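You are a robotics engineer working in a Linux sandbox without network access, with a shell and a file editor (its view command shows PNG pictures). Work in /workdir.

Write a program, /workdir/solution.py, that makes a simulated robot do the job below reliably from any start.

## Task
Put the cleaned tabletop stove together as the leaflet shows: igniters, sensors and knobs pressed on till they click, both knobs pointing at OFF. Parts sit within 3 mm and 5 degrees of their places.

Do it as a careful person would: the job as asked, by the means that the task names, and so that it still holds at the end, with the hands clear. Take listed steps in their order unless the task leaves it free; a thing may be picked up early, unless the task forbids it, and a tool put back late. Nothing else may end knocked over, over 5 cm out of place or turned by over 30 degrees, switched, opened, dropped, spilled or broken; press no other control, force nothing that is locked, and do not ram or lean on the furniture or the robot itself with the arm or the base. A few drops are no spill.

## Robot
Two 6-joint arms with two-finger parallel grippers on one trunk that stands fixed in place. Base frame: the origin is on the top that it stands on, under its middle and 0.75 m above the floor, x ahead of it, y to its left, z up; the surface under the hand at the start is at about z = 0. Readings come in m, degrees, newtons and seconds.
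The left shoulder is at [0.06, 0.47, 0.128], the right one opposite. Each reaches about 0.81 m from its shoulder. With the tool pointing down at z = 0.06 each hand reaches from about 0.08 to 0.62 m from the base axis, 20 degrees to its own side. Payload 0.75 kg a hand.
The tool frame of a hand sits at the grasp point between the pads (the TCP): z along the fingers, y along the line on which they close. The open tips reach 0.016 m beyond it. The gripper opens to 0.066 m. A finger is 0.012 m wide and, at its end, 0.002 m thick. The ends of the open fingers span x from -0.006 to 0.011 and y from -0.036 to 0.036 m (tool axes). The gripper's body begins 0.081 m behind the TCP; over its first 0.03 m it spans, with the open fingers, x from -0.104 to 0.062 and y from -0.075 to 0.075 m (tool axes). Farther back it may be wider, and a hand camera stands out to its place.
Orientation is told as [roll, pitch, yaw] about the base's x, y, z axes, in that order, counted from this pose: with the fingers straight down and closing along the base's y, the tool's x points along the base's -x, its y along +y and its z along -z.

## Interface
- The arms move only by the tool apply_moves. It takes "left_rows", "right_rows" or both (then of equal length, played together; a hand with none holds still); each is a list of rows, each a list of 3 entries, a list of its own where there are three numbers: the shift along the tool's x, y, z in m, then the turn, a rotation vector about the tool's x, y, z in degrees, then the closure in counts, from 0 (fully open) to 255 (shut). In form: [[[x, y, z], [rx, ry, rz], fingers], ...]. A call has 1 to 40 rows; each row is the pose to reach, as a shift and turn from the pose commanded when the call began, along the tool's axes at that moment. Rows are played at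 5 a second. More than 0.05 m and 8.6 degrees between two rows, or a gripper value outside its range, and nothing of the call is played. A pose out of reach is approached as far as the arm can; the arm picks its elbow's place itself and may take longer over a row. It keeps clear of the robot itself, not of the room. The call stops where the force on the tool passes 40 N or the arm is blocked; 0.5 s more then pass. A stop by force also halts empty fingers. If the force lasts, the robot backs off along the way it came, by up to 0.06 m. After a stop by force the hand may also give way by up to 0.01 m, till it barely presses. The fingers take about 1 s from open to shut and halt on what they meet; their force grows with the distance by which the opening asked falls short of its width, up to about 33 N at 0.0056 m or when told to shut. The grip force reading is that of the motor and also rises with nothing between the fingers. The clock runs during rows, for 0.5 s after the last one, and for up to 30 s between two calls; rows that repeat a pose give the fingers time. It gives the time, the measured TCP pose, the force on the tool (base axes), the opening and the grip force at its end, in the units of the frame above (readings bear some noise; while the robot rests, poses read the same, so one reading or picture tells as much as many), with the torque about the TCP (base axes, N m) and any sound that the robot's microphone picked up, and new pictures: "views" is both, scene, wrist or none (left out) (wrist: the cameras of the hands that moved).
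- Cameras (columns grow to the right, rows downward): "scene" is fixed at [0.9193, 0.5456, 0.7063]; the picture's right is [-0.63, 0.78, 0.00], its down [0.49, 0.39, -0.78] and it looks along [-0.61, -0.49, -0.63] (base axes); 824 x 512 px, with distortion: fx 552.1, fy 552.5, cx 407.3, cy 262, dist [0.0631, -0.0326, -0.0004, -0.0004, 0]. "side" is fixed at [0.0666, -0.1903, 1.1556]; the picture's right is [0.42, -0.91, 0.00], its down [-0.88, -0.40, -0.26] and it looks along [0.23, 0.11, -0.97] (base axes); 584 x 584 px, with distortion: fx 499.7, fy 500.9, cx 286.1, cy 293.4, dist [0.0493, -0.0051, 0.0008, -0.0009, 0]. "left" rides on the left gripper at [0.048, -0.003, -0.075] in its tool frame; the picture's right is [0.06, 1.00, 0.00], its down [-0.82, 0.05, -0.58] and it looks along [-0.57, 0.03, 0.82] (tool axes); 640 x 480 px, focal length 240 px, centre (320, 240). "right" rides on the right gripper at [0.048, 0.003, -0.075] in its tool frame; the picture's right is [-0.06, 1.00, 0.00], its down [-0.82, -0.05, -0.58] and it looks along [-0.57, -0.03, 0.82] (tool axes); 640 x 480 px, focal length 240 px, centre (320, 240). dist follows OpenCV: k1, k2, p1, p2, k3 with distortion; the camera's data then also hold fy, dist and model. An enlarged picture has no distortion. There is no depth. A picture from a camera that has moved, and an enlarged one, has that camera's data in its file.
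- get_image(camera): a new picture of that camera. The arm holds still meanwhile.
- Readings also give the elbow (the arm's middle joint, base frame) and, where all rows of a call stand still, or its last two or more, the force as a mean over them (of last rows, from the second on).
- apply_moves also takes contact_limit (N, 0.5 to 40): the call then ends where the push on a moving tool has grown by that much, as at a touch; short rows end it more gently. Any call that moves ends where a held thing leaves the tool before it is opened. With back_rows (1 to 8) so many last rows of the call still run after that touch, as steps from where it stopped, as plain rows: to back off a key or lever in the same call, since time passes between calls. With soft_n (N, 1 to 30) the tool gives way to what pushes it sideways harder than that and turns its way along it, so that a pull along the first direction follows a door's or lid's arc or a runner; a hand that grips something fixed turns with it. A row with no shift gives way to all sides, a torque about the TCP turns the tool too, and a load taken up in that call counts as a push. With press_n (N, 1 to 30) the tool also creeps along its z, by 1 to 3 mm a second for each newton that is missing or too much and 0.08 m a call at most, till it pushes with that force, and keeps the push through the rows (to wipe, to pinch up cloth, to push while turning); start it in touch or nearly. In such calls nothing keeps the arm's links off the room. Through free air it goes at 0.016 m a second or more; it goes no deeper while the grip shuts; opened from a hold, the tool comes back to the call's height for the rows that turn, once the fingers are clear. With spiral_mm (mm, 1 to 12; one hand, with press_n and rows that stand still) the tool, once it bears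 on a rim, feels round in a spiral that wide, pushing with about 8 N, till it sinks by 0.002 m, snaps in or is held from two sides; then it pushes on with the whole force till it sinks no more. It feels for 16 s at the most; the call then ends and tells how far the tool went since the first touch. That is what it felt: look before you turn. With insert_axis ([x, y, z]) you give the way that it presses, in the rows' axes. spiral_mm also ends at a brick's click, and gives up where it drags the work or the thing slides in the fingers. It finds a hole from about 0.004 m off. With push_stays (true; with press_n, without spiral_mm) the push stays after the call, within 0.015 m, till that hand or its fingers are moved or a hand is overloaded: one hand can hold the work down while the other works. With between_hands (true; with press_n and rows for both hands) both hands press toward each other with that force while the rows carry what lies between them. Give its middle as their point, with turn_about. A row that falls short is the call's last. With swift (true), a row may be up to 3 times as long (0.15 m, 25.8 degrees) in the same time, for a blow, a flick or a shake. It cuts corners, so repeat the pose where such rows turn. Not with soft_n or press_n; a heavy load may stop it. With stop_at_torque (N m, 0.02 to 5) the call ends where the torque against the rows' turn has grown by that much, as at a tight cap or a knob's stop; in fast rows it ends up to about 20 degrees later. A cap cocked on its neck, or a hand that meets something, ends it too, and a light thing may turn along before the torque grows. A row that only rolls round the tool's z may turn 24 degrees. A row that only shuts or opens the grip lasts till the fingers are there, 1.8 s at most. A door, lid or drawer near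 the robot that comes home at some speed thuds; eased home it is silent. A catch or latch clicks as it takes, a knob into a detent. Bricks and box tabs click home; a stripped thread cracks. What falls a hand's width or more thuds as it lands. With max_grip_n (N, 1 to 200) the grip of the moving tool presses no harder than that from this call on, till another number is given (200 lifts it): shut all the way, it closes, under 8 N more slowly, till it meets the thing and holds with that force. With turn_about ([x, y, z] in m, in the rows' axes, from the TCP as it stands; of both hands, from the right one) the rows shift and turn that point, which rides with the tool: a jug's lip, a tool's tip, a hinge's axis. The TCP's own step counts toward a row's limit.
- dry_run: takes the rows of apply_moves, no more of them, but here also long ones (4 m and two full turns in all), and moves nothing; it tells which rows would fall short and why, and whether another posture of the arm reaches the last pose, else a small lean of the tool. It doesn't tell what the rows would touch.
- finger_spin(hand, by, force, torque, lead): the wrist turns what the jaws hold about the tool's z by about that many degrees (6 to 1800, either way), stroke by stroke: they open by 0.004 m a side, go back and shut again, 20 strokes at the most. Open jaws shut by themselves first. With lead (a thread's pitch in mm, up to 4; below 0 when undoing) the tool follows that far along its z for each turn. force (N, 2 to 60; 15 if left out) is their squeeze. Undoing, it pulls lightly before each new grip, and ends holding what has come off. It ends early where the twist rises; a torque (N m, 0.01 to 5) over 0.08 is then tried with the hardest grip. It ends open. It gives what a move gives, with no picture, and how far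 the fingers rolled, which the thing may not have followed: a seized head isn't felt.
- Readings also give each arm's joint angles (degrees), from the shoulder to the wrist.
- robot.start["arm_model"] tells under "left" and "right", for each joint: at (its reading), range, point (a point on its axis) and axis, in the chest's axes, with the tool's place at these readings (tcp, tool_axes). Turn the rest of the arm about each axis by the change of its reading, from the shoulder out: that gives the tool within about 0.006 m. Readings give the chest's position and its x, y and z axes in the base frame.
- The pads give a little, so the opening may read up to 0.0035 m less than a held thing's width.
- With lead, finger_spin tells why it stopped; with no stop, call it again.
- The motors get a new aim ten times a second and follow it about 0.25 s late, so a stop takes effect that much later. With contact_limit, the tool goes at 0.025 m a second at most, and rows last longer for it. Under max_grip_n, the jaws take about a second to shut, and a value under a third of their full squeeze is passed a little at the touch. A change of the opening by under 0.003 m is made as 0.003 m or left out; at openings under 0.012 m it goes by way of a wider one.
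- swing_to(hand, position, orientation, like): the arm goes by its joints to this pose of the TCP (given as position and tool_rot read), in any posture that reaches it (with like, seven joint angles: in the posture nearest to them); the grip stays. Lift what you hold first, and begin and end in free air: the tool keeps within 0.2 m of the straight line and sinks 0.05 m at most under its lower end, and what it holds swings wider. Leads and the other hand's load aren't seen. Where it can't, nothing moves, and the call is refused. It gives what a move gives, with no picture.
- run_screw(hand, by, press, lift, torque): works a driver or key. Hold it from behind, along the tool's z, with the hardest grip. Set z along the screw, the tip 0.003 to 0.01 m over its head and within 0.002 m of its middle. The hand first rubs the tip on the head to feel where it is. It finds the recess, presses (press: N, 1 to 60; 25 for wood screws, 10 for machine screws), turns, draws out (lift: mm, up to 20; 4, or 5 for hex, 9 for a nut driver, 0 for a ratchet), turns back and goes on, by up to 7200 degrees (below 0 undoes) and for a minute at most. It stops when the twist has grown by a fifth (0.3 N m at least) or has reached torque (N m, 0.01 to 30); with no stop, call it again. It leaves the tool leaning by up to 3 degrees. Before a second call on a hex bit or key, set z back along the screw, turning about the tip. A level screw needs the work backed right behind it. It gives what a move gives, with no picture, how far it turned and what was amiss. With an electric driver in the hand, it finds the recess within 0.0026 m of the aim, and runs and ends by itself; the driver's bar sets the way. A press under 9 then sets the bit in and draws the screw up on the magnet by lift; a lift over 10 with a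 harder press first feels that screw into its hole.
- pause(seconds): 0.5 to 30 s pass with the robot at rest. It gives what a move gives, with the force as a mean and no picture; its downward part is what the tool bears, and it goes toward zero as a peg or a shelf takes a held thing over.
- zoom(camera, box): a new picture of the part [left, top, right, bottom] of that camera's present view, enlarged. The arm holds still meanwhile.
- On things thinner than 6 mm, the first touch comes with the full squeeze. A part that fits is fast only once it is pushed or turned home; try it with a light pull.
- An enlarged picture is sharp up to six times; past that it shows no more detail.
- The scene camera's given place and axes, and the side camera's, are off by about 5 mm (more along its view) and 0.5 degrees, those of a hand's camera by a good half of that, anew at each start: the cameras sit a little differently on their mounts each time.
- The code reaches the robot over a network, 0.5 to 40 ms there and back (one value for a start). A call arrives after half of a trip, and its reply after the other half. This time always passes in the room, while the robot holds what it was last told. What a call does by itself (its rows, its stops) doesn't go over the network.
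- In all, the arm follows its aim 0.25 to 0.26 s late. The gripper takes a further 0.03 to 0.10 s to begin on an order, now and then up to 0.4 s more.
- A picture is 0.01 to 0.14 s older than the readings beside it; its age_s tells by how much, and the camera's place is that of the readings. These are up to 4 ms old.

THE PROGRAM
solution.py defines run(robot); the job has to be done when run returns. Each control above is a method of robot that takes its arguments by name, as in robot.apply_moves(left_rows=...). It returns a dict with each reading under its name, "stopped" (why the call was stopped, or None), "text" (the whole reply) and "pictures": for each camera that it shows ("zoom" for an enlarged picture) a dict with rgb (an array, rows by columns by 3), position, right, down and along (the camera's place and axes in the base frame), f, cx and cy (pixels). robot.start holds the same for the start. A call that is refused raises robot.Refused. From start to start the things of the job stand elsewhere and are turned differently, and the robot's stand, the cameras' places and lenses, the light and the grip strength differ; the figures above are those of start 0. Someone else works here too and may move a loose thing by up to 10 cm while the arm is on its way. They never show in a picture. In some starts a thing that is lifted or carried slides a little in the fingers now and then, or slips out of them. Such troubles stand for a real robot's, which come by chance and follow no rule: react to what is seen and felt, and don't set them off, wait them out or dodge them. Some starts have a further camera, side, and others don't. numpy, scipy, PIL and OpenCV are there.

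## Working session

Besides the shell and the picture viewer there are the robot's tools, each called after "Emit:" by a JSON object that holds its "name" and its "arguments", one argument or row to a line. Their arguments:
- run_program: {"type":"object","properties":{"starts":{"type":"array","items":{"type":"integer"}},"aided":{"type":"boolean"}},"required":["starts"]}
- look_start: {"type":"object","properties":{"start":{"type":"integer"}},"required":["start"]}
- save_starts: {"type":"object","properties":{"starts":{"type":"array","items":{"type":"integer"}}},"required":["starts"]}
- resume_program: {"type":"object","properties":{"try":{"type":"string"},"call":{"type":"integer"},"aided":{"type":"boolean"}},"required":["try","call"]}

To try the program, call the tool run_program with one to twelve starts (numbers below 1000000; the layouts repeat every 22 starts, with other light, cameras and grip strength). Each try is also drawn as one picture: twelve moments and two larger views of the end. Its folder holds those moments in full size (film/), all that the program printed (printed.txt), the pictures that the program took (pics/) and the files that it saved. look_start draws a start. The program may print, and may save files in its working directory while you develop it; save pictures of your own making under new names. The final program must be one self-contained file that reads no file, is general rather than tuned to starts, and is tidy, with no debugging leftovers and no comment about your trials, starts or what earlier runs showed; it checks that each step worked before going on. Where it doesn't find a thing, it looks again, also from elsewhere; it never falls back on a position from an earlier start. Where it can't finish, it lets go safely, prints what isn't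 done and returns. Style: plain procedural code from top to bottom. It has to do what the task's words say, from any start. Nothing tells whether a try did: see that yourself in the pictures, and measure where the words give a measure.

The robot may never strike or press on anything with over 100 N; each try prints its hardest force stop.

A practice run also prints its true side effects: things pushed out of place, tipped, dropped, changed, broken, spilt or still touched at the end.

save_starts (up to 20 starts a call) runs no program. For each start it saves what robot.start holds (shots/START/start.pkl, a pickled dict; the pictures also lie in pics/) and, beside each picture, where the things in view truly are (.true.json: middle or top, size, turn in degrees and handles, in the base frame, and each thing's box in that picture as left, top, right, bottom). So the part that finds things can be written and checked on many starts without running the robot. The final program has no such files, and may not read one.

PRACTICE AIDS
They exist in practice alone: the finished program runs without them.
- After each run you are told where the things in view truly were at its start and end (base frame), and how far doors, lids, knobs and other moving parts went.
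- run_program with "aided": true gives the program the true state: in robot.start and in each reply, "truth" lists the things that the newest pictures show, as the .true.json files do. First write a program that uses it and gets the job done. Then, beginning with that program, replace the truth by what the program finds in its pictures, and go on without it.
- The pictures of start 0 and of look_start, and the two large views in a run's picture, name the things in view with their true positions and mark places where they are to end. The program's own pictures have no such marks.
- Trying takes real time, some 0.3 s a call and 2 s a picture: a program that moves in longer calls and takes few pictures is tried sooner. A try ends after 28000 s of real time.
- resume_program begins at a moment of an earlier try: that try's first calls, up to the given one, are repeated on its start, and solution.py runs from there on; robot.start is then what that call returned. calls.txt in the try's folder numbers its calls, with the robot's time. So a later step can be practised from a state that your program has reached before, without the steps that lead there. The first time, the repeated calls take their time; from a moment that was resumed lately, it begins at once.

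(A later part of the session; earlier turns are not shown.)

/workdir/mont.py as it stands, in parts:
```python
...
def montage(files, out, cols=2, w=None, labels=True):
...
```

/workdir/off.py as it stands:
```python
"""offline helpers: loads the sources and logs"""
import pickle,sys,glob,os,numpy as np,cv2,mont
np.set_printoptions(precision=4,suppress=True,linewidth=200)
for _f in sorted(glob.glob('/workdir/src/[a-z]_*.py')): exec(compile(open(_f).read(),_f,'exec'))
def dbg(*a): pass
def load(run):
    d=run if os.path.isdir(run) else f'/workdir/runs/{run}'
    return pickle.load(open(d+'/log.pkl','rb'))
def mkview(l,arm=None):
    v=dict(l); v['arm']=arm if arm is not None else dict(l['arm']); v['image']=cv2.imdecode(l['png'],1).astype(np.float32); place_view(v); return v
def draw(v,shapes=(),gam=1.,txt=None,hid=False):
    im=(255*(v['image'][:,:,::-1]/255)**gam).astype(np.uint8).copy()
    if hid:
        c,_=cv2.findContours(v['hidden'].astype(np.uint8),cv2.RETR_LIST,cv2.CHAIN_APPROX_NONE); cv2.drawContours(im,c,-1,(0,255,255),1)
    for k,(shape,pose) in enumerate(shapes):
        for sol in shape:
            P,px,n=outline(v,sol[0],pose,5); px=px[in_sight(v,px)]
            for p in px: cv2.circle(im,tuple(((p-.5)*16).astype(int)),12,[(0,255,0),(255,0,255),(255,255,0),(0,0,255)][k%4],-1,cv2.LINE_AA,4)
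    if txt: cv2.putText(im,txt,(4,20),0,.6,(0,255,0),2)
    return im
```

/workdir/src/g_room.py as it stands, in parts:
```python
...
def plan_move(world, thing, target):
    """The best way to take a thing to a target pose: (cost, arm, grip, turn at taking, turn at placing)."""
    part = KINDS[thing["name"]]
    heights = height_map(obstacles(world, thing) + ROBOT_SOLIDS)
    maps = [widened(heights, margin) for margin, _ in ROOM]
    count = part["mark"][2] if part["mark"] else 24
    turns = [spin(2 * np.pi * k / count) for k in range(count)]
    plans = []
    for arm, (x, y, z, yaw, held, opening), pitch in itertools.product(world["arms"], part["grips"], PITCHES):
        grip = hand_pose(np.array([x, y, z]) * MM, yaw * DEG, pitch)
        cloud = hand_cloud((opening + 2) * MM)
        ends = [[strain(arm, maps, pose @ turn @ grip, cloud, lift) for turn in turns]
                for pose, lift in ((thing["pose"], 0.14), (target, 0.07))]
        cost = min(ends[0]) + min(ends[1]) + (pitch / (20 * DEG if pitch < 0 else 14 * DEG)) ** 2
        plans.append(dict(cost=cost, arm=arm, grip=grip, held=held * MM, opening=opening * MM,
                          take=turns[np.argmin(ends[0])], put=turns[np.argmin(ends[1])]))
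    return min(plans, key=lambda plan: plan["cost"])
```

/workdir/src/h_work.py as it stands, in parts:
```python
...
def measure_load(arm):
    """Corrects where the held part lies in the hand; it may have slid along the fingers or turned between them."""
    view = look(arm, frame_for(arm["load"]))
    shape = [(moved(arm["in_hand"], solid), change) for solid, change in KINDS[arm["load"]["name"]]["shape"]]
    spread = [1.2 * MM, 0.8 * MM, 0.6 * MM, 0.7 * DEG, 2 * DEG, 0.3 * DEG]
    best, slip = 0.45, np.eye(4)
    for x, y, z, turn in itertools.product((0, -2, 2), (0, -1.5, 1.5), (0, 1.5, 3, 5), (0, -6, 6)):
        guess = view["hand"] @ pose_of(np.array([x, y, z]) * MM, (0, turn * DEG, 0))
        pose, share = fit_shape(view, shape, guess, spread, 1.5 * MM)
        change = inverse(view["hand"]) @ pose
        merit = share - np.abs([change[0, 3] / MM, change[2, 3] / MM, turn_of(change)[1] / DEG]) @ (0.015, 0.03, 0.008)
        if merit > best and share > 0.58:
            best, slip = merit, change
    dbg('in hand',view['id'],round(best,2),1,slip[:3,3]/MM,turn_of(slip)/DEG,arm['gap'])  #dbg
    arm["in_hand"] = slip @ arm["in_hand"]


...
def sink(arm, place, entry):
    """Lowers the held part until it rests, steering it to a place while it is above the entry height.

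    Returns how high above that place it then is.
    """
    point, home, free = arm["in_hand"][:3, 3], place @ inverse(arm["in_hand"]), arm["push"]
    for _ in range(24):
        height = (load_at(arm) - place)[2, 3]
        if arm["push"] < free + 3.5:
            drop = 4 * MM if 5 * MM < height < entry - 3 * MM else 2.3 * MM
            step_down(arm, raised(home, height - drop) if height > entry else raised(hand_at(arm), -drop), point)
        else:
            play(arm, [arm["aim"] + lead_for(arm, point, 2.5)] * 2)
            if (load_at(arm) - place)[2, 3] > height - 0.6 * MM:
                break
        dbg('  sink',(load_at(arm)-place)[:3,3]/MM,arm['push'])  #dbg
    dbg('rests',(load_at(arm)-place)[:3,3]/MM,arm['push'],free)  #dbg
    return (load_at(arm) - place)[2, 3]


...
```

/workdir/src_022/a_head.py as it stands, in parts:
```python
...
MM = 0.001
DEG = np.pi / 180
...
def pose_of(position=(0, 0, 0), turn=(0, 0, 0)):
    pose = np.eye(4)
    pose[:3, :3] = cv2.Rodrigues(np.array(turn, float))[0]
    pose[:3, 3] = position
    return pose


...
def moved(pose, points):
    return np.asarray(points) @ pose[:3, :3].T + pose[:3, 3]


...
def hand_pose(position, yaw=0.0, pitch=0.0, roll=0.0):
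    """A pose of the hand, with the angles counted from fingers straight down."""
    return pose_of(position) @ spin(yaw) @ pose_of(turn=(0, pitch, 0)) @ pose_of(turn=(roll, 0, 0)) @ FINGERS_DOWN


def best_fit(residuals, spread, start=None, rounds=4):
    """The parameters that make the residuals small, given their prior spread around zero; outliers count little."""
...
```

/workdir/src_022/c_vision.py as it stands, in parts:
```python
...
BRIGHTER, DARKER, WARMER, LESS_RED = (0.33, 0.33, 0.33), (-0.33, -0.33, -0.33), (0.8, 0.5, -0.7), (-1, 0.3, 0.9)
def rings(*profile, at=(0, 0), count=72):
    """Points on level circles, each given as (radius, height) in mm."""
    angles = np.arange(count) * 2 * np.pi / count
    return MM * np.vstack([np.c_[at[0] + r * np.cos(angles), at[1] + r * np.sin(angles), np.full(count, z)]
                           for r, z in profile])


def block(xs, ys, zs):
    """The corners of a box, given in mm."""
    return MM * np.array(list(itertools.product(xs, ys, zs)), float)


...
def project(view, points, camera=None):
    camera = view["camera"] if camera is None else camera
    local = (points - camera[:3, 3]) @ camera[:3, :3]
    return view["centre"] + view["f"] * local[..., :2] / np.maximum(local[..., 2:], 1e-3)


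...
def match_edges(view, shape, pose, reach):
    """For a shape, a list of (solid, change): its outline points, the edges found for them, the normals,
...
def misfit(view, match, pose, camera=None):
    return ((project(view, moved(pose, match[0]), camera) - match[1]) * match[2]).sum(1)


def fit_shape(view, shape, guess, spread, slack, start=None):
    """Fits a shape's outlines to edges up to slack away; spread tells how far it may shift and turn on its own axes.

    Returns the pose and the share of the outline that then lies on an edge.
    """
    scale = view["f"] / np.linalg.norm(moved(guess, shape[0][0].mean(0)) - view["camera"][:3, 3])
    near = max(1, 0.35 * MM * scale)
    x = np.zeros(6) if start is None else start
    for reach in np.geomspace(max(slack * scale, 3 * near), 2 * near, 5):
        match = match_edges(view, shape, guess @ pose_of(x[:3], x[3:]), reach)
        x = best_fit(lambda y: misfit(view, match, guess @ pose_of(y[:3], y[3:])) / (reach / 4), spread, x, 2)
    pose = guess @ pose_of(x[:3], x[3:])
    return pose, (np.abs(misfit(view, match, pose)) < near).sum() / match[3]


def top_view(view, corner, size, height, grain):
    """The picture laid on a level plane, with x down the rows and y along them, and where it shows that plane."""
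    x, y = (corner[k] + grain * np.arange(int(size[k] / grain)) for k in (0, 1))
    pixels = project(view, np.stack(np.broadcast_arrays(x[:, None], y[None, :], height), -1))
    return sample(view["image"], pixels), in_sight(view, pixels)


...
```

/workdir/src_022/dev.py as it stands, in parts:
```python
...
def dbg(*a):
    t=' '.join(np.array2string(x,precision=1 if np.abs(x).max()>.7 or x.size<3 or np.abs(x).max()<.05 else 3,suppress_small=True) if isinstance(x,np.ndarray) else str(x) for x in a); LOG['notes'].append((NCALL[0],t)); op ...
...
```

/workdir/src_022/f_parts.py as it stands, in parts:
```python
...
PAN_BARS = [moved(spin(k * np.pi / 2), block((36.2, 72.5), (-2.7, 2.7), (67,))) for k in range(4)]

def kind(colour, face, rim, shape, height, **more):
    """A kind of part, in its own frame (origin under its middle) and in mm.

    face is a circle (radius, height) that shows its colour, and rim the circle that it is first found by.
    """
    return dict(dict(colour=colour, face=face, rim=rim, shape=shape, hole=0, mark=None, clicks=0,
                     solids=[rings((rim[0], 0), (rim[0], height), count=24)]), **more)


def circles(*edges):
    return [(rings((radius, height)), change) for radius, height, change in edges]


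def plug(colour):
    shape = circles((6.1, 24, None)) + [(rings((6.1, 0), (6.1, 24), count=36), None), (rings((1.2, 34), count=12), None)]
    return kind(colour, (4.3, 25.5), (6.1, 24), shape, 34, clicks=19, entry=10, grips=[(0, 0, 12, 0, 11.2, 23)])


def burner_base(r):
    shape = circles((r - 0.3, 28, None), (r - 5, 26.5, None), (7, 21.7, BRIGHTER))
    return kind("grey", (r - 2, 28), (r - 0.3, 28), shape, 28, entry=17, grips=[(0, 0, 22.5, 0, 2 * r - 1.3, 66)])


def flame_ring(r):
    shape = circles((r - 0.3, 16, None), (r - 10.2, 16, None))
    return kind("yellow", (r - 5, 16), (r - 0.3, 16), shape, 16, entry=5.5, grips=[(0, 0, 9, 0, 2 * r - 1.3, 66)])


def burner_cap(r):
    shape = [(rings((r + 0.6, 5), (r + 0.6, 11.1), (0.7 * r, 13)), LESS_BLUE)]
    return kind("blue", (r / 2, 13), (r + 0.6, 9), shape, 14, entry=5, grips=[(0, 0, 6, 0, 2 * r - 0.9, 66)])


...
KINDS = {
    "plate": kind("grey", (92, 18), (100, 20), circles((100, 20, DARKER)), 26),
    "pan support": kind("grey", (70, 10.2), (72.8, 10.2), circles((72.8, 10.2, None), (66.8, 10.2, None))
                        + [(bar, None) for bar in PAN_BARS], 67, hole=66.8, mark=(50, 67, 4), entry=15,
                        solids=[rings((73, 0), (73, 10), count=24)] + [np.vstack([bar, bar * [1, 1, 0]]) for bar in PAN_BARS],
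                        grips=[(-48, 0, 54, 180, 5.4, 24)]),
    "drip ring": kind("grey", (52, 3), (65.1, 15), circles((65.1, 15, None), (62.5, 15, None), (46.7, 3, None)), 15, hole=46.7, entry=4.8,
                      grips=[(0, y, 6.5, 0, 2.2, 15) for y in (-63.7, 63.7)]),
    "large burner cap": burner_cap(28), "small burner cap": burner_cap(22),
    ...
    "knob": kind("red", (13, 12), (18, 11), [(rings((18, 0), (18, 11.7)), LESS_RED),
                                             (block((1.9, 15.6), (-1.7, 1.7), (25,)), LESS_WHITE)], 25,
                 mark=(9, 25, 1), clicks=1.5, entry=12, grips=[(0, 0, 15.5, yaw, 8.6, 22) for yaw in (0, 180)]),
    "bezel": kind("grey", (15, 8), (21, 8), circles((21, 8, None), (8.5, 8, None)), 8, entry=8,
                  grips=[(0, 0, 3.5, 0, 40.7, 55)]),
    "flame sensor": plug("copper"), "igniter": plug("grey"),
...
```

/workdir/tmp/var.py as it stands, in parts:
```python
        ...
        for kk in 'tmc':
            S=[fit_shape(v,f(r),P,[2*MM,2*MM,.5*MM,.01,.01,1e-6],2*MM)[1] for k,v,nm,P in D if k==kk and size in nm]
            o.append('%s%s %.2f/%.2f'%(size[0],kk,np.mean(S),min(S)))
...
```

View /workdir/tmp/a.png

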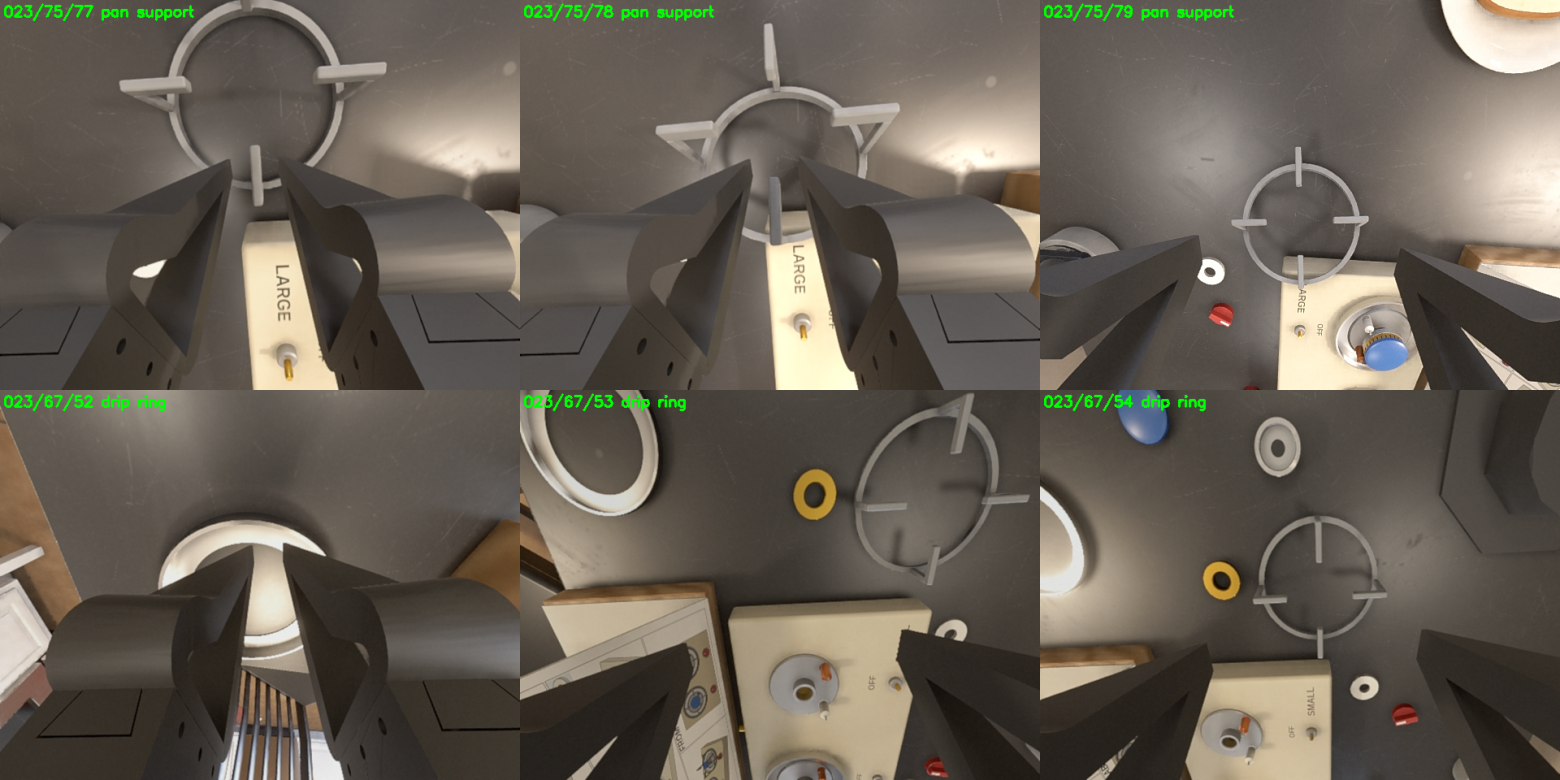

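```bash
cd /workdir && for d in runs/020* runs/022* runs/023*; do awk -v d=${d#runs/} '/== pan/{s=d" "$5" "$6" p"$8; on=1; next} /== bezel/{on=0} on&&/ gap /{s=s" F"$5} on&&/in hand/{$1="";$2="";$3="";print s,$0; s="   again"} on&&/TROUBLE/{print s,substr($0,1,80)}' $d/dbg.txt; done | cut -c1-130
```

```text
020_start1 left 0.9 p-8 F32.7    81 0.78 1 [-0.167 0.429 0.047] [-0.027 -0.45 0.087] 0.0054
020_start1 right 0.2 p8 F33.6    85 0.82 1 [ 0.2 -0.7 -0. ] [ 0.2 -0.9 0.3] 0.0054
020_start11 left 0.9 p-8 F21.2    74 0.82 1 [ 0.018 -0.364 0.228] [-0.206 -0.305 -0.039] 0.0057
020_start11 right 0.2 p8 F22.3    78 0.86 1 [ 0. 1.4 -0.3] [ 0.074 -0.164 -0.178] 0.0057
020_start13 right 5.1 p-23 F28.8    82 0.73 1 [-0.2 -1.4 0.5] [-0.604 0.03 -0.409] 0.0056
020_start13 right 0.0 p0 F28.9    86 0.74 1 [-0.327 -0.106 0.191] [ 0.458 -0.006 0.514] 0.0056
020_start2 left 1.1 p-8 F30.9    78 0.8 1 [-0.306 -0.368 0.492] [-0.36 -0.092 -0.074] 0.0056
020_start2 right 0.2 p8 F30.9    82 0.76 1 [0.239 0.2 0.289] [-0.49 -0.33 -0.042] 0.0056
020_start3 right 5.5 p-23 F26.5    83 0.69 1 [ 0.5 -1.5 0.8] [-0.45 -0.161 -0.1 ] 0.0056
020_start3 right 0.0 p0 F27.4    87 0.72 1 [-0.467 -0.681 0.16 ] [ 0. -0.9 0. ] 0.0056
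020_start4 left 1.0 p-8 F33.0    73 0.69 1 [ 0.599 -0.298 -0.151] [-0.031 -0.25 -0.144] 0.0056
020_start4 right 0.2 p8 F33.0    77 0.81 1 [-0.059 0.224 -0.229] [-0.526 -0.473 0.062] 0.0056
020_start5 left 0.8 p-8 F28.4    85 0.76 7 [-0.7 -0.9 0.1] [-0.1 -5.5 -0.1] 0.0057
020_start5 right 0.2 p8 F27.7    89 0.78 1 [-0.2 0.9 0.3] [ 0.137 -0.295 -0.054] 0.0057
020_start6 right 6.2 p-23 F33.2    77 0.74 1 [-0.9 -0. -0.1] [-0.677 0.055 0.24 ] 0.0055
020_start6 right 0.0 p0 F33.0    81 0.75 1 [0.2 1. 0. ] [ 0.149 -0.381 0.361] 0.0055
020_start7 left 3.6 p-23 F25.5    75 0.4 7 [-0.298 -0.227 -0.233] [ 0.1 -1.7 0.2] 0.0056
020_start7 right 0.0 p0 F25.6    79 0.76 1 [-0.181 0.119 0.013] [-0.031 -0.26 0.017] 0.0056
022_start44 left 1.0 p-8 F24.0    73 0.78 1 [ 0.053 -0.582 -0.149] [-0.033 -0.153 0.102] 0.0057
022_start44 right 0.1 p0 F23.5    77 0.77 1 [-1.1 -0.9 0.6] [-0.626 0.311 0.205] 0.0057
022_start45 left 0.9 p-8 F33.5    75 0.77 1 [ 0.7 -1. 0.1] [-0.399 -0.257 0.517] 0.0054
022_start45 right 0.2 p8 F33.1    79 0.77 1 [-0.5 1.7 -0.3] [ 0.071 -0.257 -0.288] 0.0054
022_start46 left 1.1 p-8 F32.8    82 0.73 1 [-0.281 0.371 -0.058] [-0.227 0.002 -0.221] 0.0055
022_start46 right 0.2 p8 F32.9    86 0.73 1 [-0. 1. -0.3] [ 2.6 -0.6 0.2] 0.0055
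022_start47 right 5.5 p-23 F26.2    75 0.77 1 [ 1.2 -0.2 0.1] [-0.394 0.067 0.115] 0.0056
022_start47 right 0.0 p0 F25.3    79 0.79 1 [-0.5 1. 0.3] [ 0.325 -0.474 0.023] 0.0056
022_start49 left 0.8 p-8 F33.0    77 0.76 1 [ 0. -1. 0.] [-0.164 -0.381 -0.101] 0.0054
022_start49 right 0.2 p8 F32.9    81 0.69 1 [-1.5 1. 1. ] [-0.3 -8. 0. ] 0.0054
022_start50 right 6.2 p-23 F28.0    77 0.62 1 [ 1.8 -1.6 0.6] [ 0.184 -0.113 -0.073] 0.0056
022_start50 right 0.0 p0 F28.0    81 0.86 1 [-0. -1.6 -0.1] [ 0.204 -0.184 0.412] 0.0056
022_start51 left 3.6 p-23 F32.4    75 0.76 1 [-0.551 -0.573 0.126] [ 0.009 0.062 -0.097] 0.0054
022_start51 right 0.0 p0 F33.1    79 0.69 1 [-1.2 1.4 0. ] [-0.1 -3.4 0.2] 0.0054
022_start53 right 6.0 p-23 F25.8 393 TROUBLE pan support the grip missed it
022_start53 right 6.0 p-23 398 TROUBLE pan support something has been moved
022_start53 right 6.0 p-23 399 TROUBLE pan support stopped in row 40 (right hand): the arm was blocked; the
022_start53 right 6.0 p-23 400 TROUBLE pan support the arm fell short
022_start53 right 6.0 p-23 401 TROUBLE pan support the arm fell short
022_start53 right 6.0 p-23 402 TROUBLE pan support the arm fell short
022_start55 left 0.9 p-8 F33.3    72 0.72 1 [-0.529 0.05 0.312] [-0.3 -4.8 -0.2] 0.0054
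022_start55 right 0.2 p8 F32.9    76 0.78 1 [-0.8 -0.8 0. ] [ 0. -4.5 -0.2] 0.0054
022_start57 right 5.2 p-23 F32.4    82 0.74 1 [0.321 0.412 0.395] [-0. -4.9 -0.3] 0.0054
022_start57 right 0.0 p0 F33.2    86 0.86 1 [-0.48 -0.085 0.215] [-0.24 -0.241 -0.291] 0.0054
022_start60 left 1.9 p-16 F33.1    81 0.68 1 [ 0.139 0.056 -0.024] [-0.363 -0.197 0.117] 0.0056
022_start60 right 0.1 p0 F32.4    85 0.79 1 [0.4 0.8 0.1] [ 0.4 -0.2 0.7] 0.0056
022_start61 left 0.5 p0 F33.4    80 0.75 1 [-0.052 -0.314 0.588] [-0.2 -6. -0.1] 0.0056
022_start61 right 0.0 p0 F32.9    84 0.77 1 [-0.476 0.357 0.014] [-0. -1. 0.] 0.0056
023_start66 left 1.0 p-8 F22.1    83 0.79 1 [ 0.303 -0.289 0.219] [-0.07 -0.295 0.024] 0.0058
023_start66 right 0.2 p8 F22.2    87 0.79 1 [-0.4 1.3 0.2] [-0.356 -0.182 -0.246] 0.0058
023_start68 left 1.1 p-8 F33.2    77 0.67 1 [ 0.026 0.644 -0.135] [-0.339 -0.476 0.141] 0.0056
023_start68 right 0.2 p8 F33.1    81 0.81 1 [-0.3 -0.9 0.2] [-0.58 -0.256 0.219] 0.0056
023_start69 right 5.5 p-23 F33.3 409 TROUBLE pan support stopped in row 7 (right hand): the held thing left the t
023_start69 right 4.3 p-16 F33.4    81 0.72 1 [-2.9 1.1 0. ] [ 0.017 0.633 -0.082] 0.0055
023_start69 right 0.0 p0 F32.6    85 0.76 1 [-0.6 1.7 0.2] [ 0.4 -3.2 -0.3] 0.0055
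023_start70 left 1.0 p-8 F32.7    80 0.68 1 [ 0. -0.9 0. ] [-0.602 -0.608 -0.185] 0.0054
023_start70 right 0.2 p8 F33.9    84 0.79 1 [-0.163 -0.101 -0.284] [-0.542 -0.622 -0.051] 0.0054
023_start71 left 0.8 p-8 F26.6    90 0.71 1 [ 0.093 -0.666 -0.307] [-0.081 -0.375 0.108] 0.0055
023_start71 right 0.2 p8 F27.3    94 0.76 1 [-0.2 1. 0.2] [-0.03 -0.404 0.084] 0.0055
023_start72 right 6.3 p-23 F33.2    75 0.71 1 [ 1.6 -1.6 0. ] [-0.5 0.112 0.185] 0.0056
023_start72 right 0.0 p0 F33.0    79 0.81 1 [-0.1 -0.8 0. ] [ 0.079 -0.324 0.335] 0.0056
023_start73 left 3.6 p-23 F25.3    74 0.72 1 [-0.69 -0.594 -0.236] [ 0.019 0.008 -0.062] 0.0055
023_start73 right 0.0 p0 F25.3    78 0.77 1 [-0.7 1.6 -0.1] [-0.155 -0.179 -0.383] 0.0055
023_start75 right 6.0 p-23 F25.6 393 TROUBLE pan support it has shifted in the fingers
023_start75 right 5.9 p-23 532 TROUBLE pan support it was not found
023_start75 right 5.9 p-23 662 TROUBLE pan support it was not found
023_start75 right 5.9 p-23 792 TROUBLE pan support it was not found
023_start75 right 5.9 p-23 922 TROUBLE pan support it was not found
023_start75 right 5.9 p-23 1052 TROUBLE pan support it was not found
023_start75 right 5.9 p-23 1182 TROUBLE pan support it was not found
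023_start77 left 0.9 p-8 F33.2    77 0.7 1 [-0.1 -0.9 0.1] [-0.425 -0.46 0.025] 0.0056
023_start77 right 0.2 p8 F33.2    81 0.84 1 [-0.303 -0.144 0.375] [-0.234 -0.462 -0.03 ] 0.0056
023_start79 right 5.2 p-23 F32.9    76 0.7 1 [ 1.6 -1.8 1.1] [-0.4 -2.6 0.4] 0.0056
023_start79 right 0.0 p0 F32.9    80 0.78 1 [-0.7 -0.6 0. ] [ 0.441 -0.31 0.341] 0.0056
023_start82 left 1.9 p-8 F30.2    77 0.75 1 [-0.191 -0.529 -0.289] [-0.494 0.11 0.165] 0.0057
023_start82 right 0.1 p0 F30.5    81 0.71 1 [-0.5 1.3 0.6] [ 0.6 -0.9 0.5] 0.0057
```

```bash
cd /workdir && cat > /tmp/look.py <<'EOF'
def run(robot):
    robot.get_image(camera="right"); robot.get_image(camera="scene")
    robot.zoom(camera="scene", box=[250,150,550,350])
EOF
cp solution.py /tmp/solution_keep.py; cp /tmp/look.py solution.py; sed -n 388,398p runs/023_start75/calls.txt | cut -c1-200
```

```text
388 658.5 s apply_moves
389 660.0 s apply_moves
390 661.4 s apply_moves
391 662.7 s apply_moves
392 671.2 s apply_moves
393 674.8 s apply_moves
394 683.3 s apply_moves
395 686.5 s apply_moves
396 687.4 s apply_moves
397 688.5 s apply_moves
398 690.2 s apply_moves
```

Emit:
{"name": "resume_program", "arguments": {
  "try": "023_start75",
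  "call": 393,
  "aided": true
}}

```text
start 75: the program ran to its end; ended at 675 s after 3 calls; force stops 0; side effects: gs trivet0 is still touched; gs trivet0 does not stay where it was left; picture: runs/024_start75/film.png
truly, at the start (base frame, m): drip ring middle [0.501, 0.139, 0.008], turned -95.0 degrees; large burner base middle [0.118, 0.136, 0.014], turned -91.0 degrees; large flame ring middle [0.338, 0.264, 0.008], turned -82.0 degrees; large burner cap middle [0.342, 0.363, 0.007], turned -109.0 degrees; pan support middle [0.295, 0.133, 0.034], turned -90.0 degrees; knob bezel middle [0.173, -0.005, 0.004], turned -81.0 degrees; drip ring middle [0.455, -0.434, 0.008], turned -86.0 degrees; small burner base middle [0.178, -0.584, 0.014], turned -116.0 degrees; small flame ring middle [0.338, -0.589, 0.008], turned -87.0 degrees; small burner cap middle [0.559, -0.568, 0.007], turned -123.0 degrees; pan support middle [0.28, -0.456, 0.034], turned -88.0 degrees; knob bezel middle [0.223, -0.342, 0.004], turned -90.0 degrees; igniter middle [0.196, -0.176, 0.017], turned -179.0 degrees; flame sensor middle [0.191, -0.135, 0.017], turned -169.0 degrees; stove knob middle [0.185, -0.081, 0.013], turned -121.0 degrees; igniter middle [0.228, -0.167, 0.017], turned 172.0 degrees
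truly, at the end (base frame, m): drip ring middle [0.427, -0.064, 0.066], turned -93.0 degrees; large burner base middle [0.429, -0.063, 0.077], turned -9.0 degrees; large flame ring middle [0.429, -0.063, 0.093], turned -11.0 degrees; large burner cap middle [0.43, -0.063, 0.102], turned -38.0 degrees; pan support middle [0.412, -0.113, 0.178], turned 150.0 degrees; knob bezel middle [0.173, -0.005, 0.004], turned -81.0 degrees; drip ring middle [0.429, -0.248, 0.066], turned -44.0 degrees; small burner base middle [0.428, -0.248, 0.077], turned -39.0 degrees; small flame ring middle [0.427, -0.248, 0.093], turned -87.0 degrees; small burner cap middle [0.427, -0.248, 0.102], turned -109.0 degrees; pan support middle [0.28, -0.456, 0.034], turned -88.0 degrees; knob bezel middle [0.223, -0.342, 0.004], turned -90.0 degrees; igniter middle [0.402, -0.219, 0.08], turned 90.0 degrees; flame sensor middle [0.402, -0.091, 0.08], turned 178.0 degrees; stove knob middle [0.185, -0.081, 0.013], turned -121.0 degrees; igniter middle [0.402, -0.035, 0.08], turned -97.0 degrees
```

```bash
cd /workdir && cp /tmp/solution_keep.py solution.py; ls runs/024_start75/pics; python3 - <<'EOF'
import cv2,glob,mont
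fs=sorted(glob.glob('runs/024_start75/pics/*.png'))[-3:]
mont.montage([cv2.imread(f) for f in fs],'tmp/a.png',3,620)
EOF
```

```text
441_right.json
441_right.png
442_scene.json
442_scene.png
443_zoom.json
443_zoom.png
```

View /workdir/tmp/a.png

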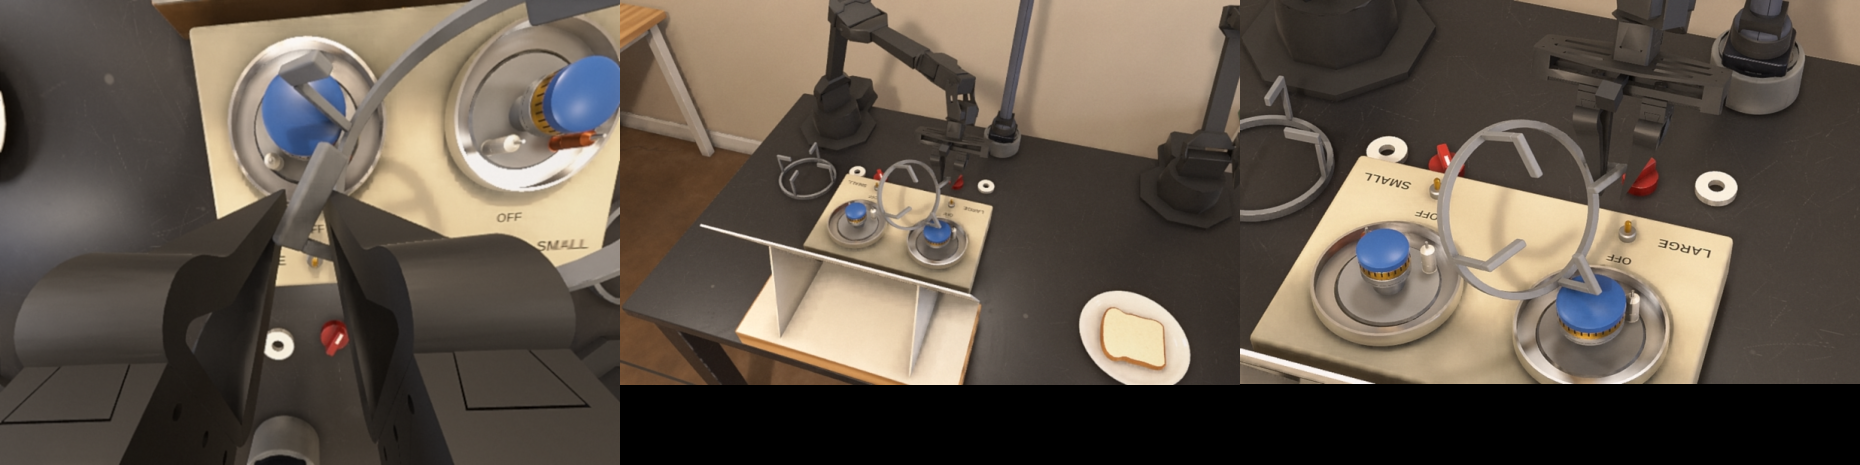

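```bash
cd /workdir && cat > tmp/sl.py <<'EOF'
import sys,glob,re,collections,numpy as np
S=collections.defaultdict(list)
for d in sorted(sum([glob.glob('/workdir/runs/%s_*'%r) for r in sys.argv[1:]],[])):
    cur=None; ev=[]
    for l in open(d+'/dbg.txt'):
        m=re.match(r'\d+ == (.*) (left|right) (\S+) pitch (\S+)',l)
        if m: cur=m.groups(); first=True
        if cur and ' gap ' in l: F=l.split()[-1]
        if cur and 'left the tool' in l and 'TROUBLE' in l: ev.append('DROP %s row %s p%s'%(cur[0],re.search(r'row (\d+)',l).group(1),cur[3])); S[cur[0]].append(99)
        if cur and 'in hand' in l and first:
            first=False; a,b=[np.array(x.split(),float) for x in re.findall(r'\[(.*?)\]',l)]
            z=a[2]-(48*np.radians(b[1]) if 'pan' in cur[0] else 0); S[cur[0]].append(z)
            if z>1.6: ev.append('%s %.1f'%(cur[0],z))
    print(d[-12:],F,'; '.join(ev))
for k,v in S.items(): v=np.array(v); print(k,len(v),np.round(np.sort(v[v>1.6]),1))
EOF
python3 tmp/sl.py 020 022 023
```

```text
s/020_start1 32.7 igniter 2.2; igniter 2.8; drip ring 1.9; large burner base 4.6
/020_start11 22.1 drip ring 5.8; knob 3.7
/020_start13 29.1 igniter 2.2; igniter 1.9; large burner base 4.2
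/020_start16 28.0 
/020_start17 28.0 
s/020_start2 30.9 igniter 1.9; large burner base 1.8; DROP large flame ring row 13 p-16
s/020_start3 27.2 igniter 3.7; large burner base 5.0
s/020_start4 33.1 
s/020_start5 28.3 pan support 4.7
s/020_start6 32.7 drip ring 3.0; large burner base 1.9
s/020_start7 25.2 drip ring 5.6; large burner base 4.9; large burner cap 3.4
s/020_start9 32.7 igniter 1.7; igniter 2.1; large burner base 6.2
/022_start44 24.3 drip ring 3.3
/022_start45 32.8 
/022_start46 33.3 igniter 2.6; igniter 1.9; large burner base 2.4; small burner base 2.5; DROP large burner cap row 6 p-16
/022_start47 26.2 igniter 2.9; small burner base 2.6; bezel 3.5
/022_start49 33.0 pan support 7.7
/022_start50 28.3 igniter 2.0
/022_start51 32.8 pan support 2.8
/022_start53 25.8 
/022_start55 32.6 flame sensor 1.7; pan support 4.3; pan support 3.8; DROP bezel row 10 p0
/022_start57 32.5 igniter 2.0; DROP large burner cap row 5 p-30; large burner cap 3.5; pan support 4.5
/022_start60 33.1 
/022_start61 33.3 pan support 5.6
/023_start66 22.1 small flame ring 2.7; knob 5.0
/023_start67 32.8 
/023_start68 33.3 bezel 1.8
/023_start69 33.1 DROP pan support row 7 p-23; pan support 2.9
/023_start70 32.7 
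/023_start71 27.1 DROP large burner cap row 12 p16; DROP large burner cap row 24 p-16
/023_start72 32.9 large burner base 1.9; large flame ring 2.0
/023_start73 25.0 
/023_start75 25.6 drip ring 3.0
/023_start77 33.6 igniter 1.7
/023_start79 32.9 flame sensor 2.7; igniter 2.0; pan support 3.3
/023_start82 29.9 
flame sensor 69 [1.7 2.7]
igniter 68 [1.7 1.7 1.9 1.9 1.9 2.  2.  2.  2.1 2.2 2.2 2.6 2.8 2.9 3.7]
drip ring 67 [1.9 3.  3.  3.3 5.6 5.8]
large burner base 33 [1.8 1.9 1.9 2.4 4.2 4.6 4.9 5.  6.2]
small burner base 32 [2.5 2.6]
large flame ring 33 [ 2. 99.]
small flame ring 32 [2.7]
large burner cap 37 [ 3.4  3.5 99.  99.  99.  99. ]
small burner cap 32 []
pan support 61 [ 2.8  2.9  3.3  3.8  4.3  4.5  4.7  5.6  7.7 99. ]
bezel 59 [ 1.8  3.5 99. ]
knob 64 [3.7 5. ]
```

```bash
cd /workdir && cat > tmp/cr.py <<'EOF'
import sys; sys.path.insert(0,'/workdir')
from off import *
# crops round truth of the named kind
cases=[(23,55,'large burner base'),(38,63,'small burner base'),(26,62,'large burner base'),(26,68,'small burner base'),(26,74,'large flame ring'),(26,229,'stove knob'),(23,49,'drip ring'),(25,54,'drip ring'),(26,209,'pan support'),(22,30,'flame sensor'),(26,38,'igniter'),(31,41,'igniter'),(39,29,'flame sensor'),(39,35,'igniter'),(39,41,'igniter'),(25,68,'large flame ring')]
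ims=[]
for s,i,n in cases:
    L=load('021_start%d'%s); l=L['views'][i]; v=mkview(l)
    T=[t for t in L['views'][i-1]['truth'] if t['name']==n]; t=max(T,key=lambda t:t['tilt']+t['centre'][2])
    p=project(v,np.array(t['centre'])); R=int(v['f']*(.1 if n in('drip ring','pan support') else .045)/np.linalg.norm(v['camera'][:3,3]-t['centre']))
    im=cv2.getRectSubPix(draw(v),(2*R,2*R),tuple(map(float,p))); im=cv2.resize(im,(330,330),interpolation=cv2.INTER_CUBIC); cv2.putText(im,'%d/%d t%d'%(s,i,t['tilt']),(4,20),0,.6,(0,255,0),2); ims.append(im)
print(t)
mont.montage(ims,'tmp/a.png',4,330)
EOF
python3 tmp/cr.py
```

```text
{'name': 'large flame ring', 'centre': [0.426, 0.014, 0.066], 'size': [0.056, 0.056, 0.016], 'yaw': -55.0, 'tilt': 0, 'foot_top_z': [0.058, 0.074]}
```

View /workdir/tmp/a.png

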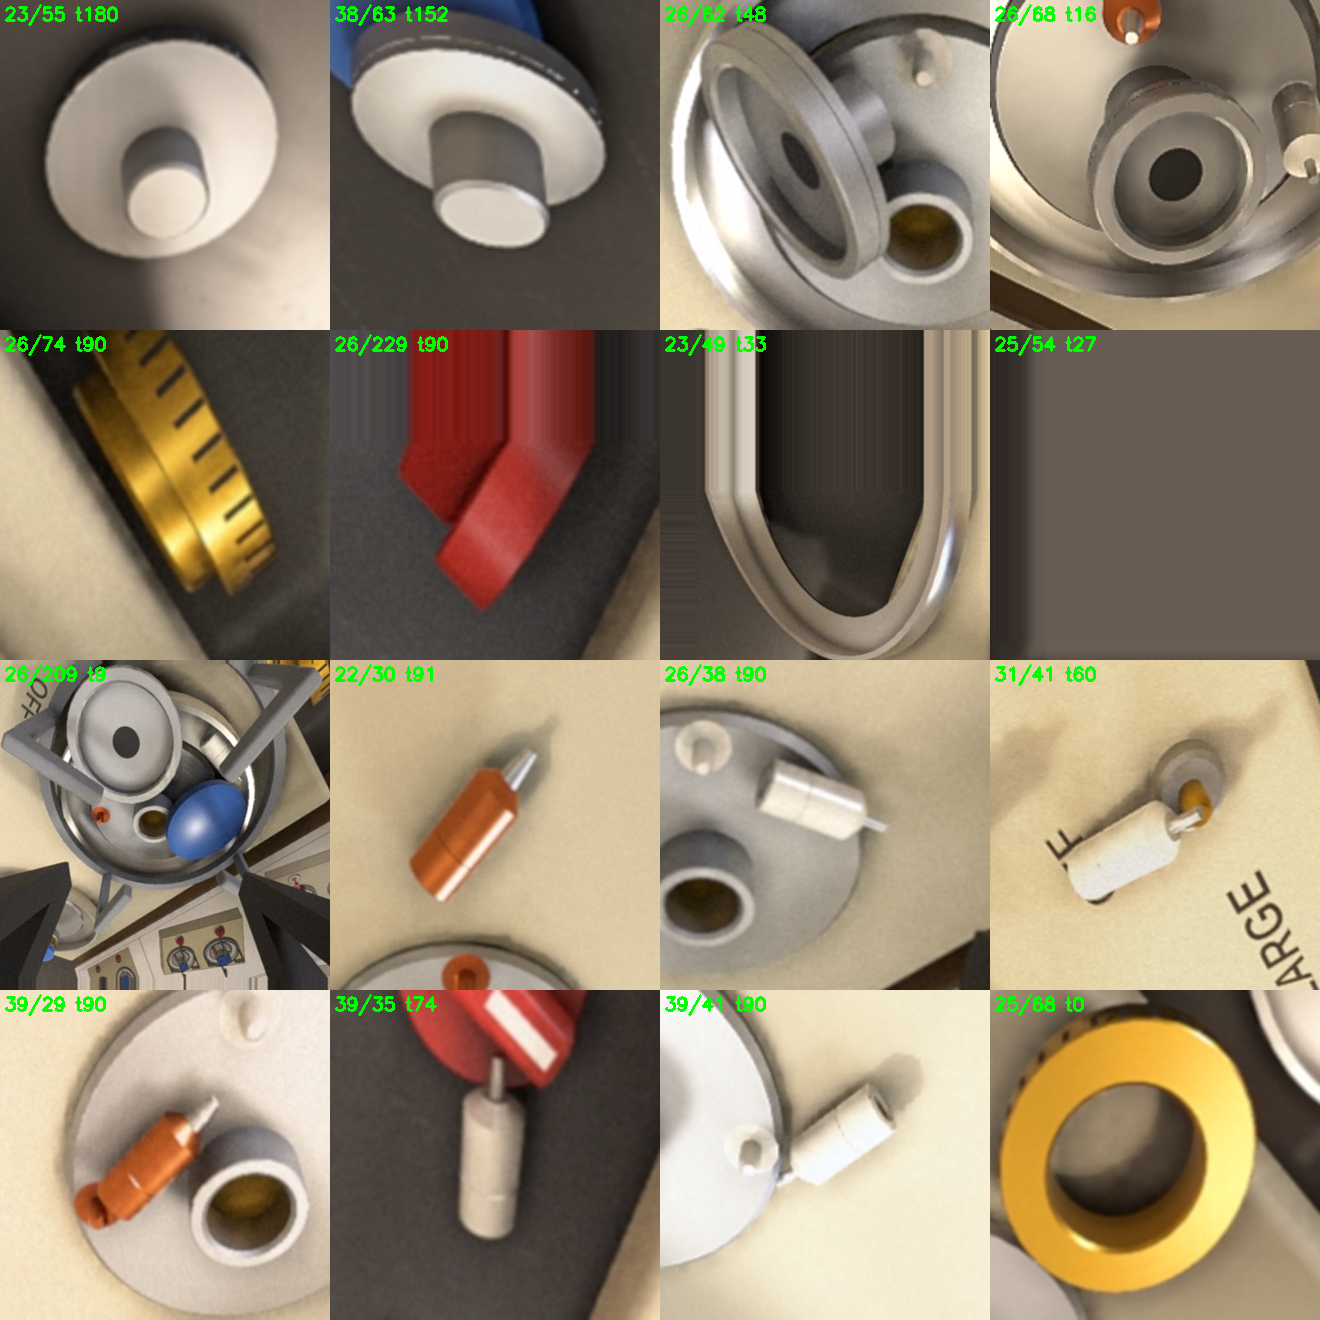

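```bash
cd /workdir && cat > tmp/rest.py <<'EOF'
import sys,glob,re,collections,numpy as np
S=collections.defaultdict(list)
for d in sorted(sum([glob.glob('/workdir/runs/%s_*'%r) for r in sys.argv[1:]],[])):
    cur=None
    for l in open(d+'/dbg.txt'):
        m=re.match(r'\d+ == (.*) (left|right) (\S+) pitch (\S+)',l)
        if m: cur=m.group(1); low=[]; rest=None
        g=[np.array(x.split(),float) for x in re.findall(r'\[([-\d. e]*?)\]',l)]
        if cur and ' lowered ' in l: low.append(g[0])
        if cur and ' rests ' in l: rest=g[0]; S[cur,'rest'].append(g[0])
        if cur and ' check ' in l and rest is not None: S[cur,'check'].append(g[0]); S[cur,'take'].append(low[0]); rest=None
for (k,w),v in sorted(S.items()):
    v=np.array(v); print('%-18s %-5s n%3d  z mean %.1f sd %.1f min %.1f max %.1f | xy rms %.1f max %.1f'%(k,w,len(v),v[:,2].mean(),v[:,2].std(),v[:,2].min(),v[:,2].max(),np.sqrt((v[:,:2]**2).sum(1).mean()),np.hypot(*v[:,:2].T).max()))
EOF
python3 tmp/rest.py 022 023
```

```text
bezel              check n 42  z mean -0.3 sd 0.3 min -0.8 max 0.5 | xy rms 0.7 max 1.7
bezel              rest  n 48  z mean 0.2 sd 2.1 min -1.9 max 7.0 | xy rms 1.2 max 2.7
bezel              take  n 42  z mean -0.0 sd 0.6 min -1.9 max 1.0 | xy rms 0.8 max 2.2
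drip ring          check n 47  z mean -0.0 sd 0.3 min -0.6 max 0.6 | xy rms 0.8 max 1.5
drip ring          rest  n 47  z mean -0.4 sd 1.1 min -3.6 max 1.2 | xy rms 1.2 max 4.1
drip ring          take  n 47  z mean -0.2 sd 0.9 min -2.1 max 0.9 | xy rms 1.0 max 2.8
flame sensor       check n 48  z mean 0.4 sd 0.1 min 0.2 max 0.6 | xy rms 0.7 max 1.7
flame sensor       rest  n 53  z mean 2.9 sd 2.0 min 0.4 max 9.2 | xy rms 1.2 max 3.1
flame sensor       take  n 48  z mean -0.3 sd 0.6 min -1.7 max 0.8 | xy rms 0.8 max 2.0
igniter            check n 48  z mean 0.4 sd 0.1 min 0.2 max 0.8 | xy rms 0.7 max 1.7
igniter            rest  n 78  z mean 5.7 sd 3.5 min 1.1 max 12.1 | xy rms 1.2 max 2.5
igniter            take  n 48  z mean -0.5 sd 0.8 min -2.6 max 1.0 | xy rms 1.0 max 3.3
knob               check n 47  z mean -0.3 sd 0.3 min -0.9 max 0.4 | xy rms 0.8 max 2.4
knob               rest  n 80  z mean 5.4 sd 4.8 min -0.3 max 12.5 | xy rms 1.0 max 2.4
knob               take  n 47  z mean -0.0 sd 0.8 min -2.1 max 1.0 | xy rms 0.9 max 1.8
large burner base  check n 23  z mean 0.4 sd 0.2 min -0.1 max 0.8 | xy rms 0.6 max 1.1
large burner base  rest  n 24  z mean 1.0 sd 2.8 min -0.4 max 14.4 | xy rms 1.0 max 1.7
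large burner base  take  n 23  z mean 0.0 sd 0.7 min -1.8 max 0.9 | xy rms 0.8 max 1.6
large burner cap   check n 24  z mean 0.0 sd 0.3 min -0.8 max 0.5 | xy rms 1.3 max 2.5
large burner cap   rest  n 24  z mean 0.0 sd 0.4 min -0.7 max 0.9 | xy rms 1.7 max 3.4
large burner cap   take  n 24  z mean 0.1 sd 0.6 min -1.3 max 0.9 | xy rms 0.7 max 1.5
large flame ring   check n 23  z mean 0.1 sd 0.4 min -0.4 max 1.4 | xy rms 1.1 max 1.8
large flame ring   rest  n 23  z mean -0.1 sd 0.3 min -0.6 max 0.6 | xy rms 1.3 max 2.9
large flame ring   take  n 23  z mean 0.0 sd 0.8 min -1.6 max 1.0 | xy rms 1.0 max 2.0
pan support        check n 42  z mean 0.0 sd 0.4 min -1.0 max 1.0 | xy rms 1.3 max 2.6
pan support        rest  n 42  z mean -1.0 sd 1.5 min -6.0 max 1.8 | xy rms 2.7 max 8.5
pan support        take  n 42  z mean -0.1 sd 0.8 min -1.8 max 1.0 | xy rms 0.8 max 2.0
small burner base  check n 23  z mean -0.0 sd 0.4 min -0.8 max 0.7 | xy rms 0.6 max 0.9
small burner base  rest  n 28  z mean 3.2 sd 5.9 min -0.5 max 16.2 | xy rms 1.4 max 2.7
small burner base  take  n 23  z mean 0.2 sd 0.5 min -1.4 max 0.9 | xy rms 0.6 max 1.2
small burner cap   check n 23  z mean -0.5 sd 0.3 min -1.1 max 0.2 | xy rms 1.5 max 2.3
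small burner cap   rest  n 23  z mean -0.3 sd 0.5 min -1.0 max 1.4 | xy rms 1.1 max 1.8
small burner cap   take  n 23  z mean 0.1 sd 0.7 min -1.5 max 0.9 | xy rms 0.9 max 2.4
small flame ring   check n 23  z mean 0.2 sd 0.3 min -0.4 max 0.8 | xy rms 0.8 max 1.5
small flame ring   rest  n 25  z mean 0.5 sd 1.1 min -0.8 max 3.9 | xy rms 0.8 max 1.8
small flame ring   take  n 23  z mean 0.2 sd 0.6 min -1.4 max 1.0 | xy rms 0.8 max 1.4
```

```bash
cd /workdir && git mv 2>/dev/null; mv src/h_work.py src/i_work.py && python3 - <<'EOF'
def sub(f,a,b,n=1):
    s=open(f).read(); assert s.count(a)==n,(f,a,s.count(a)); open(f,'w').write(s.replace(a,b))
P='src/f_parts.py'
sub(P,'grips=[(0, 0, 22.5, 0,','grips=[(0, 0, 19.5, 0,')
sub(P,'grips=[(0, 0, 9, 0,','grips=[(0, 0, 7.5, 0,')
sub(P,'grips=[(0, 0, 6, 0,','grips=[(0, 0, 4, 0,')
sub(P,'grips=[(0, 0, 3.5, 0, 40.7','grips=[(0, 0, 2, 0, 40.7')
sub('src/g_room.py','''        grip = hand_pose(np.array([x, y, z]) * MM, yaw * DEG, pitch)
''','''        grip = hand_pose(np.array([x, y, max(z, 1.2 + 5.2 * abs(np.sin(pitch)))]) * MM, yaw * DEG, pitch)
''')
sub('src/i_work.py','''        if arm["push"] < free + 3.5:
''','''        if height < 0.5 * MM:
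            break
        if arm["push"] < free + 3.5:
''')
# several views in one fit
V='src/c_vision.py'
s=open(V).read(); a=s.index('def fit_shape'); b=s.index('def top_view')
s=s[:a]+'''def fit_shape(views, shape, guess, spread, slack, start=None):
    """Fits a shape's outlines to edges up to slack away; spread tells how far it may shift and turn on its own axes.

    Returns the pose and the share of the outline that then lies on an edge.
    """
    def misfits(y):
        return np.concatenate([misfit(view, match, guess @ pose_of(y[:3], y[3:])) for view, match in zip(views, matches)])

    scale = views[0]["f"] / np.linalg.norm(moved(guess, shape[0][0].mean(0)) - views[0]["camera"][:3, 3])
    near = max(1, 0.35 * MM * scale)
    x = np.zeros(6) if start is None else start
    for reach in np.geomspace(max(slack * scale, 3 * near), 2 * near, 5):
        matches = [match_edges(view, shape, guess @ pose_of(x[:3], x[3:]), reach) for view in views]
        x = best_fit(lambda y: misfits(y) / (reach / 4), spread, x, 2)
    return guess @ pose_of(x[:3], x[3:]), (np.abs(misfits(x)) < near).sum() / sum(match[3] for match in matches)


'''+s[b:]
open(V,'w').write(s)
sub('src/d_stove.py','fit_shape(view,','fit_shape([view],')
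sub(P,'fit_shape(view,','fit_shape([view],')
sub('src/i_work.py','fit_shape(view,','fit_shape([view],',2)
# pieces
sub(P,'''def kind(colour, face, rim, shape, height, **more):''','''def kind(colour, face, rim, shape, sides, height, **more):''')
sub(P,'shape=shape, hole=0','shape=shape, sides=[(solid, None) for solid in sides], hole=0')
sub(P,'''    return kind(colour, (4.3, 25.5), (6.1, 24), shape, 34,''','''    sides = [rings((6.1, 0), (6.1, 24), (3.5, 27), count=24), rings((1.4, 27), (1.2, 34), count=12)]
    return kind(colour, (4.3, 25.5), (6.1, 24), shape, sides, 34,''')
sub(P,'''    return kind("grey", (r - 2, 28), (r - 0.3, 28), shape, 28,''','''    sides = [rings((r - 0.3, 17), (r - 0.3, 28)), rings((8.7, 0), (8.7, 17))]
    return kind("grey", (r - 2, 28), (r - 0.3, 28), shape, sides, 28,''')
sub(P,'''    return kind("yellow", (r - 5, 16), (r - 0.3, 16), shape, 16,''','''    sides = [rings((r - 0.3, 5.5), (r - 0.3, 16)), rings((r - 5.3, 0), (r - 5.3, 5.5))]
    return kind("yellow", (r - 5, 16), (r - 0.3, 16), shape, sides, 16,''')
sub(P,'''    return kind("blue", (r / 2, 13), (r + 0.6, 9), shape, 14,''','''    sides = [shape[0][0], rings((r - 11.5, 0), (r - 11.5, 5))]
    return kind("blue", (r / 2, 13), (r + 0.6, 9), shape, sides, 14,''')
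sub(P,'circles((100, 20, DARKER)), 26)','circles((100, 20, DARKER)), [], 26)')
sub(P,'for bar in PAN_BARS], 67, hole','for bar in PAN_BARS], [], 67, hole')
sub(P,'(46.7, 3, None)), 15, hole','(46.7, 3, None)),\n                      [rings((64, 0), (65.1, 15)), rings((46.7, 0))], 15, hole')
sub(P,'LESS_WHITE)], 25,','LESS_WHITE)],\n                 [rings((18, 0), (18, 11.7)), block((-16, 16), (-4.5, 4.5), (11.7, 25))], 25,')
sub(P,'(8.5, 8, None)), 8, entry','(8.5, 8, None)), [rings((21, 0), (21, 8))], 8, entry')
EOF
sed -i 's/fit_shape(v,/fit_shape([v],/g; s/fit_shape(view,/fit_shape([view],/g' tmp/ml.py tmp/ih.py tmp/zm.py 2>/dev/null; ./mk.sh; echo ok
```

```text
ok
```

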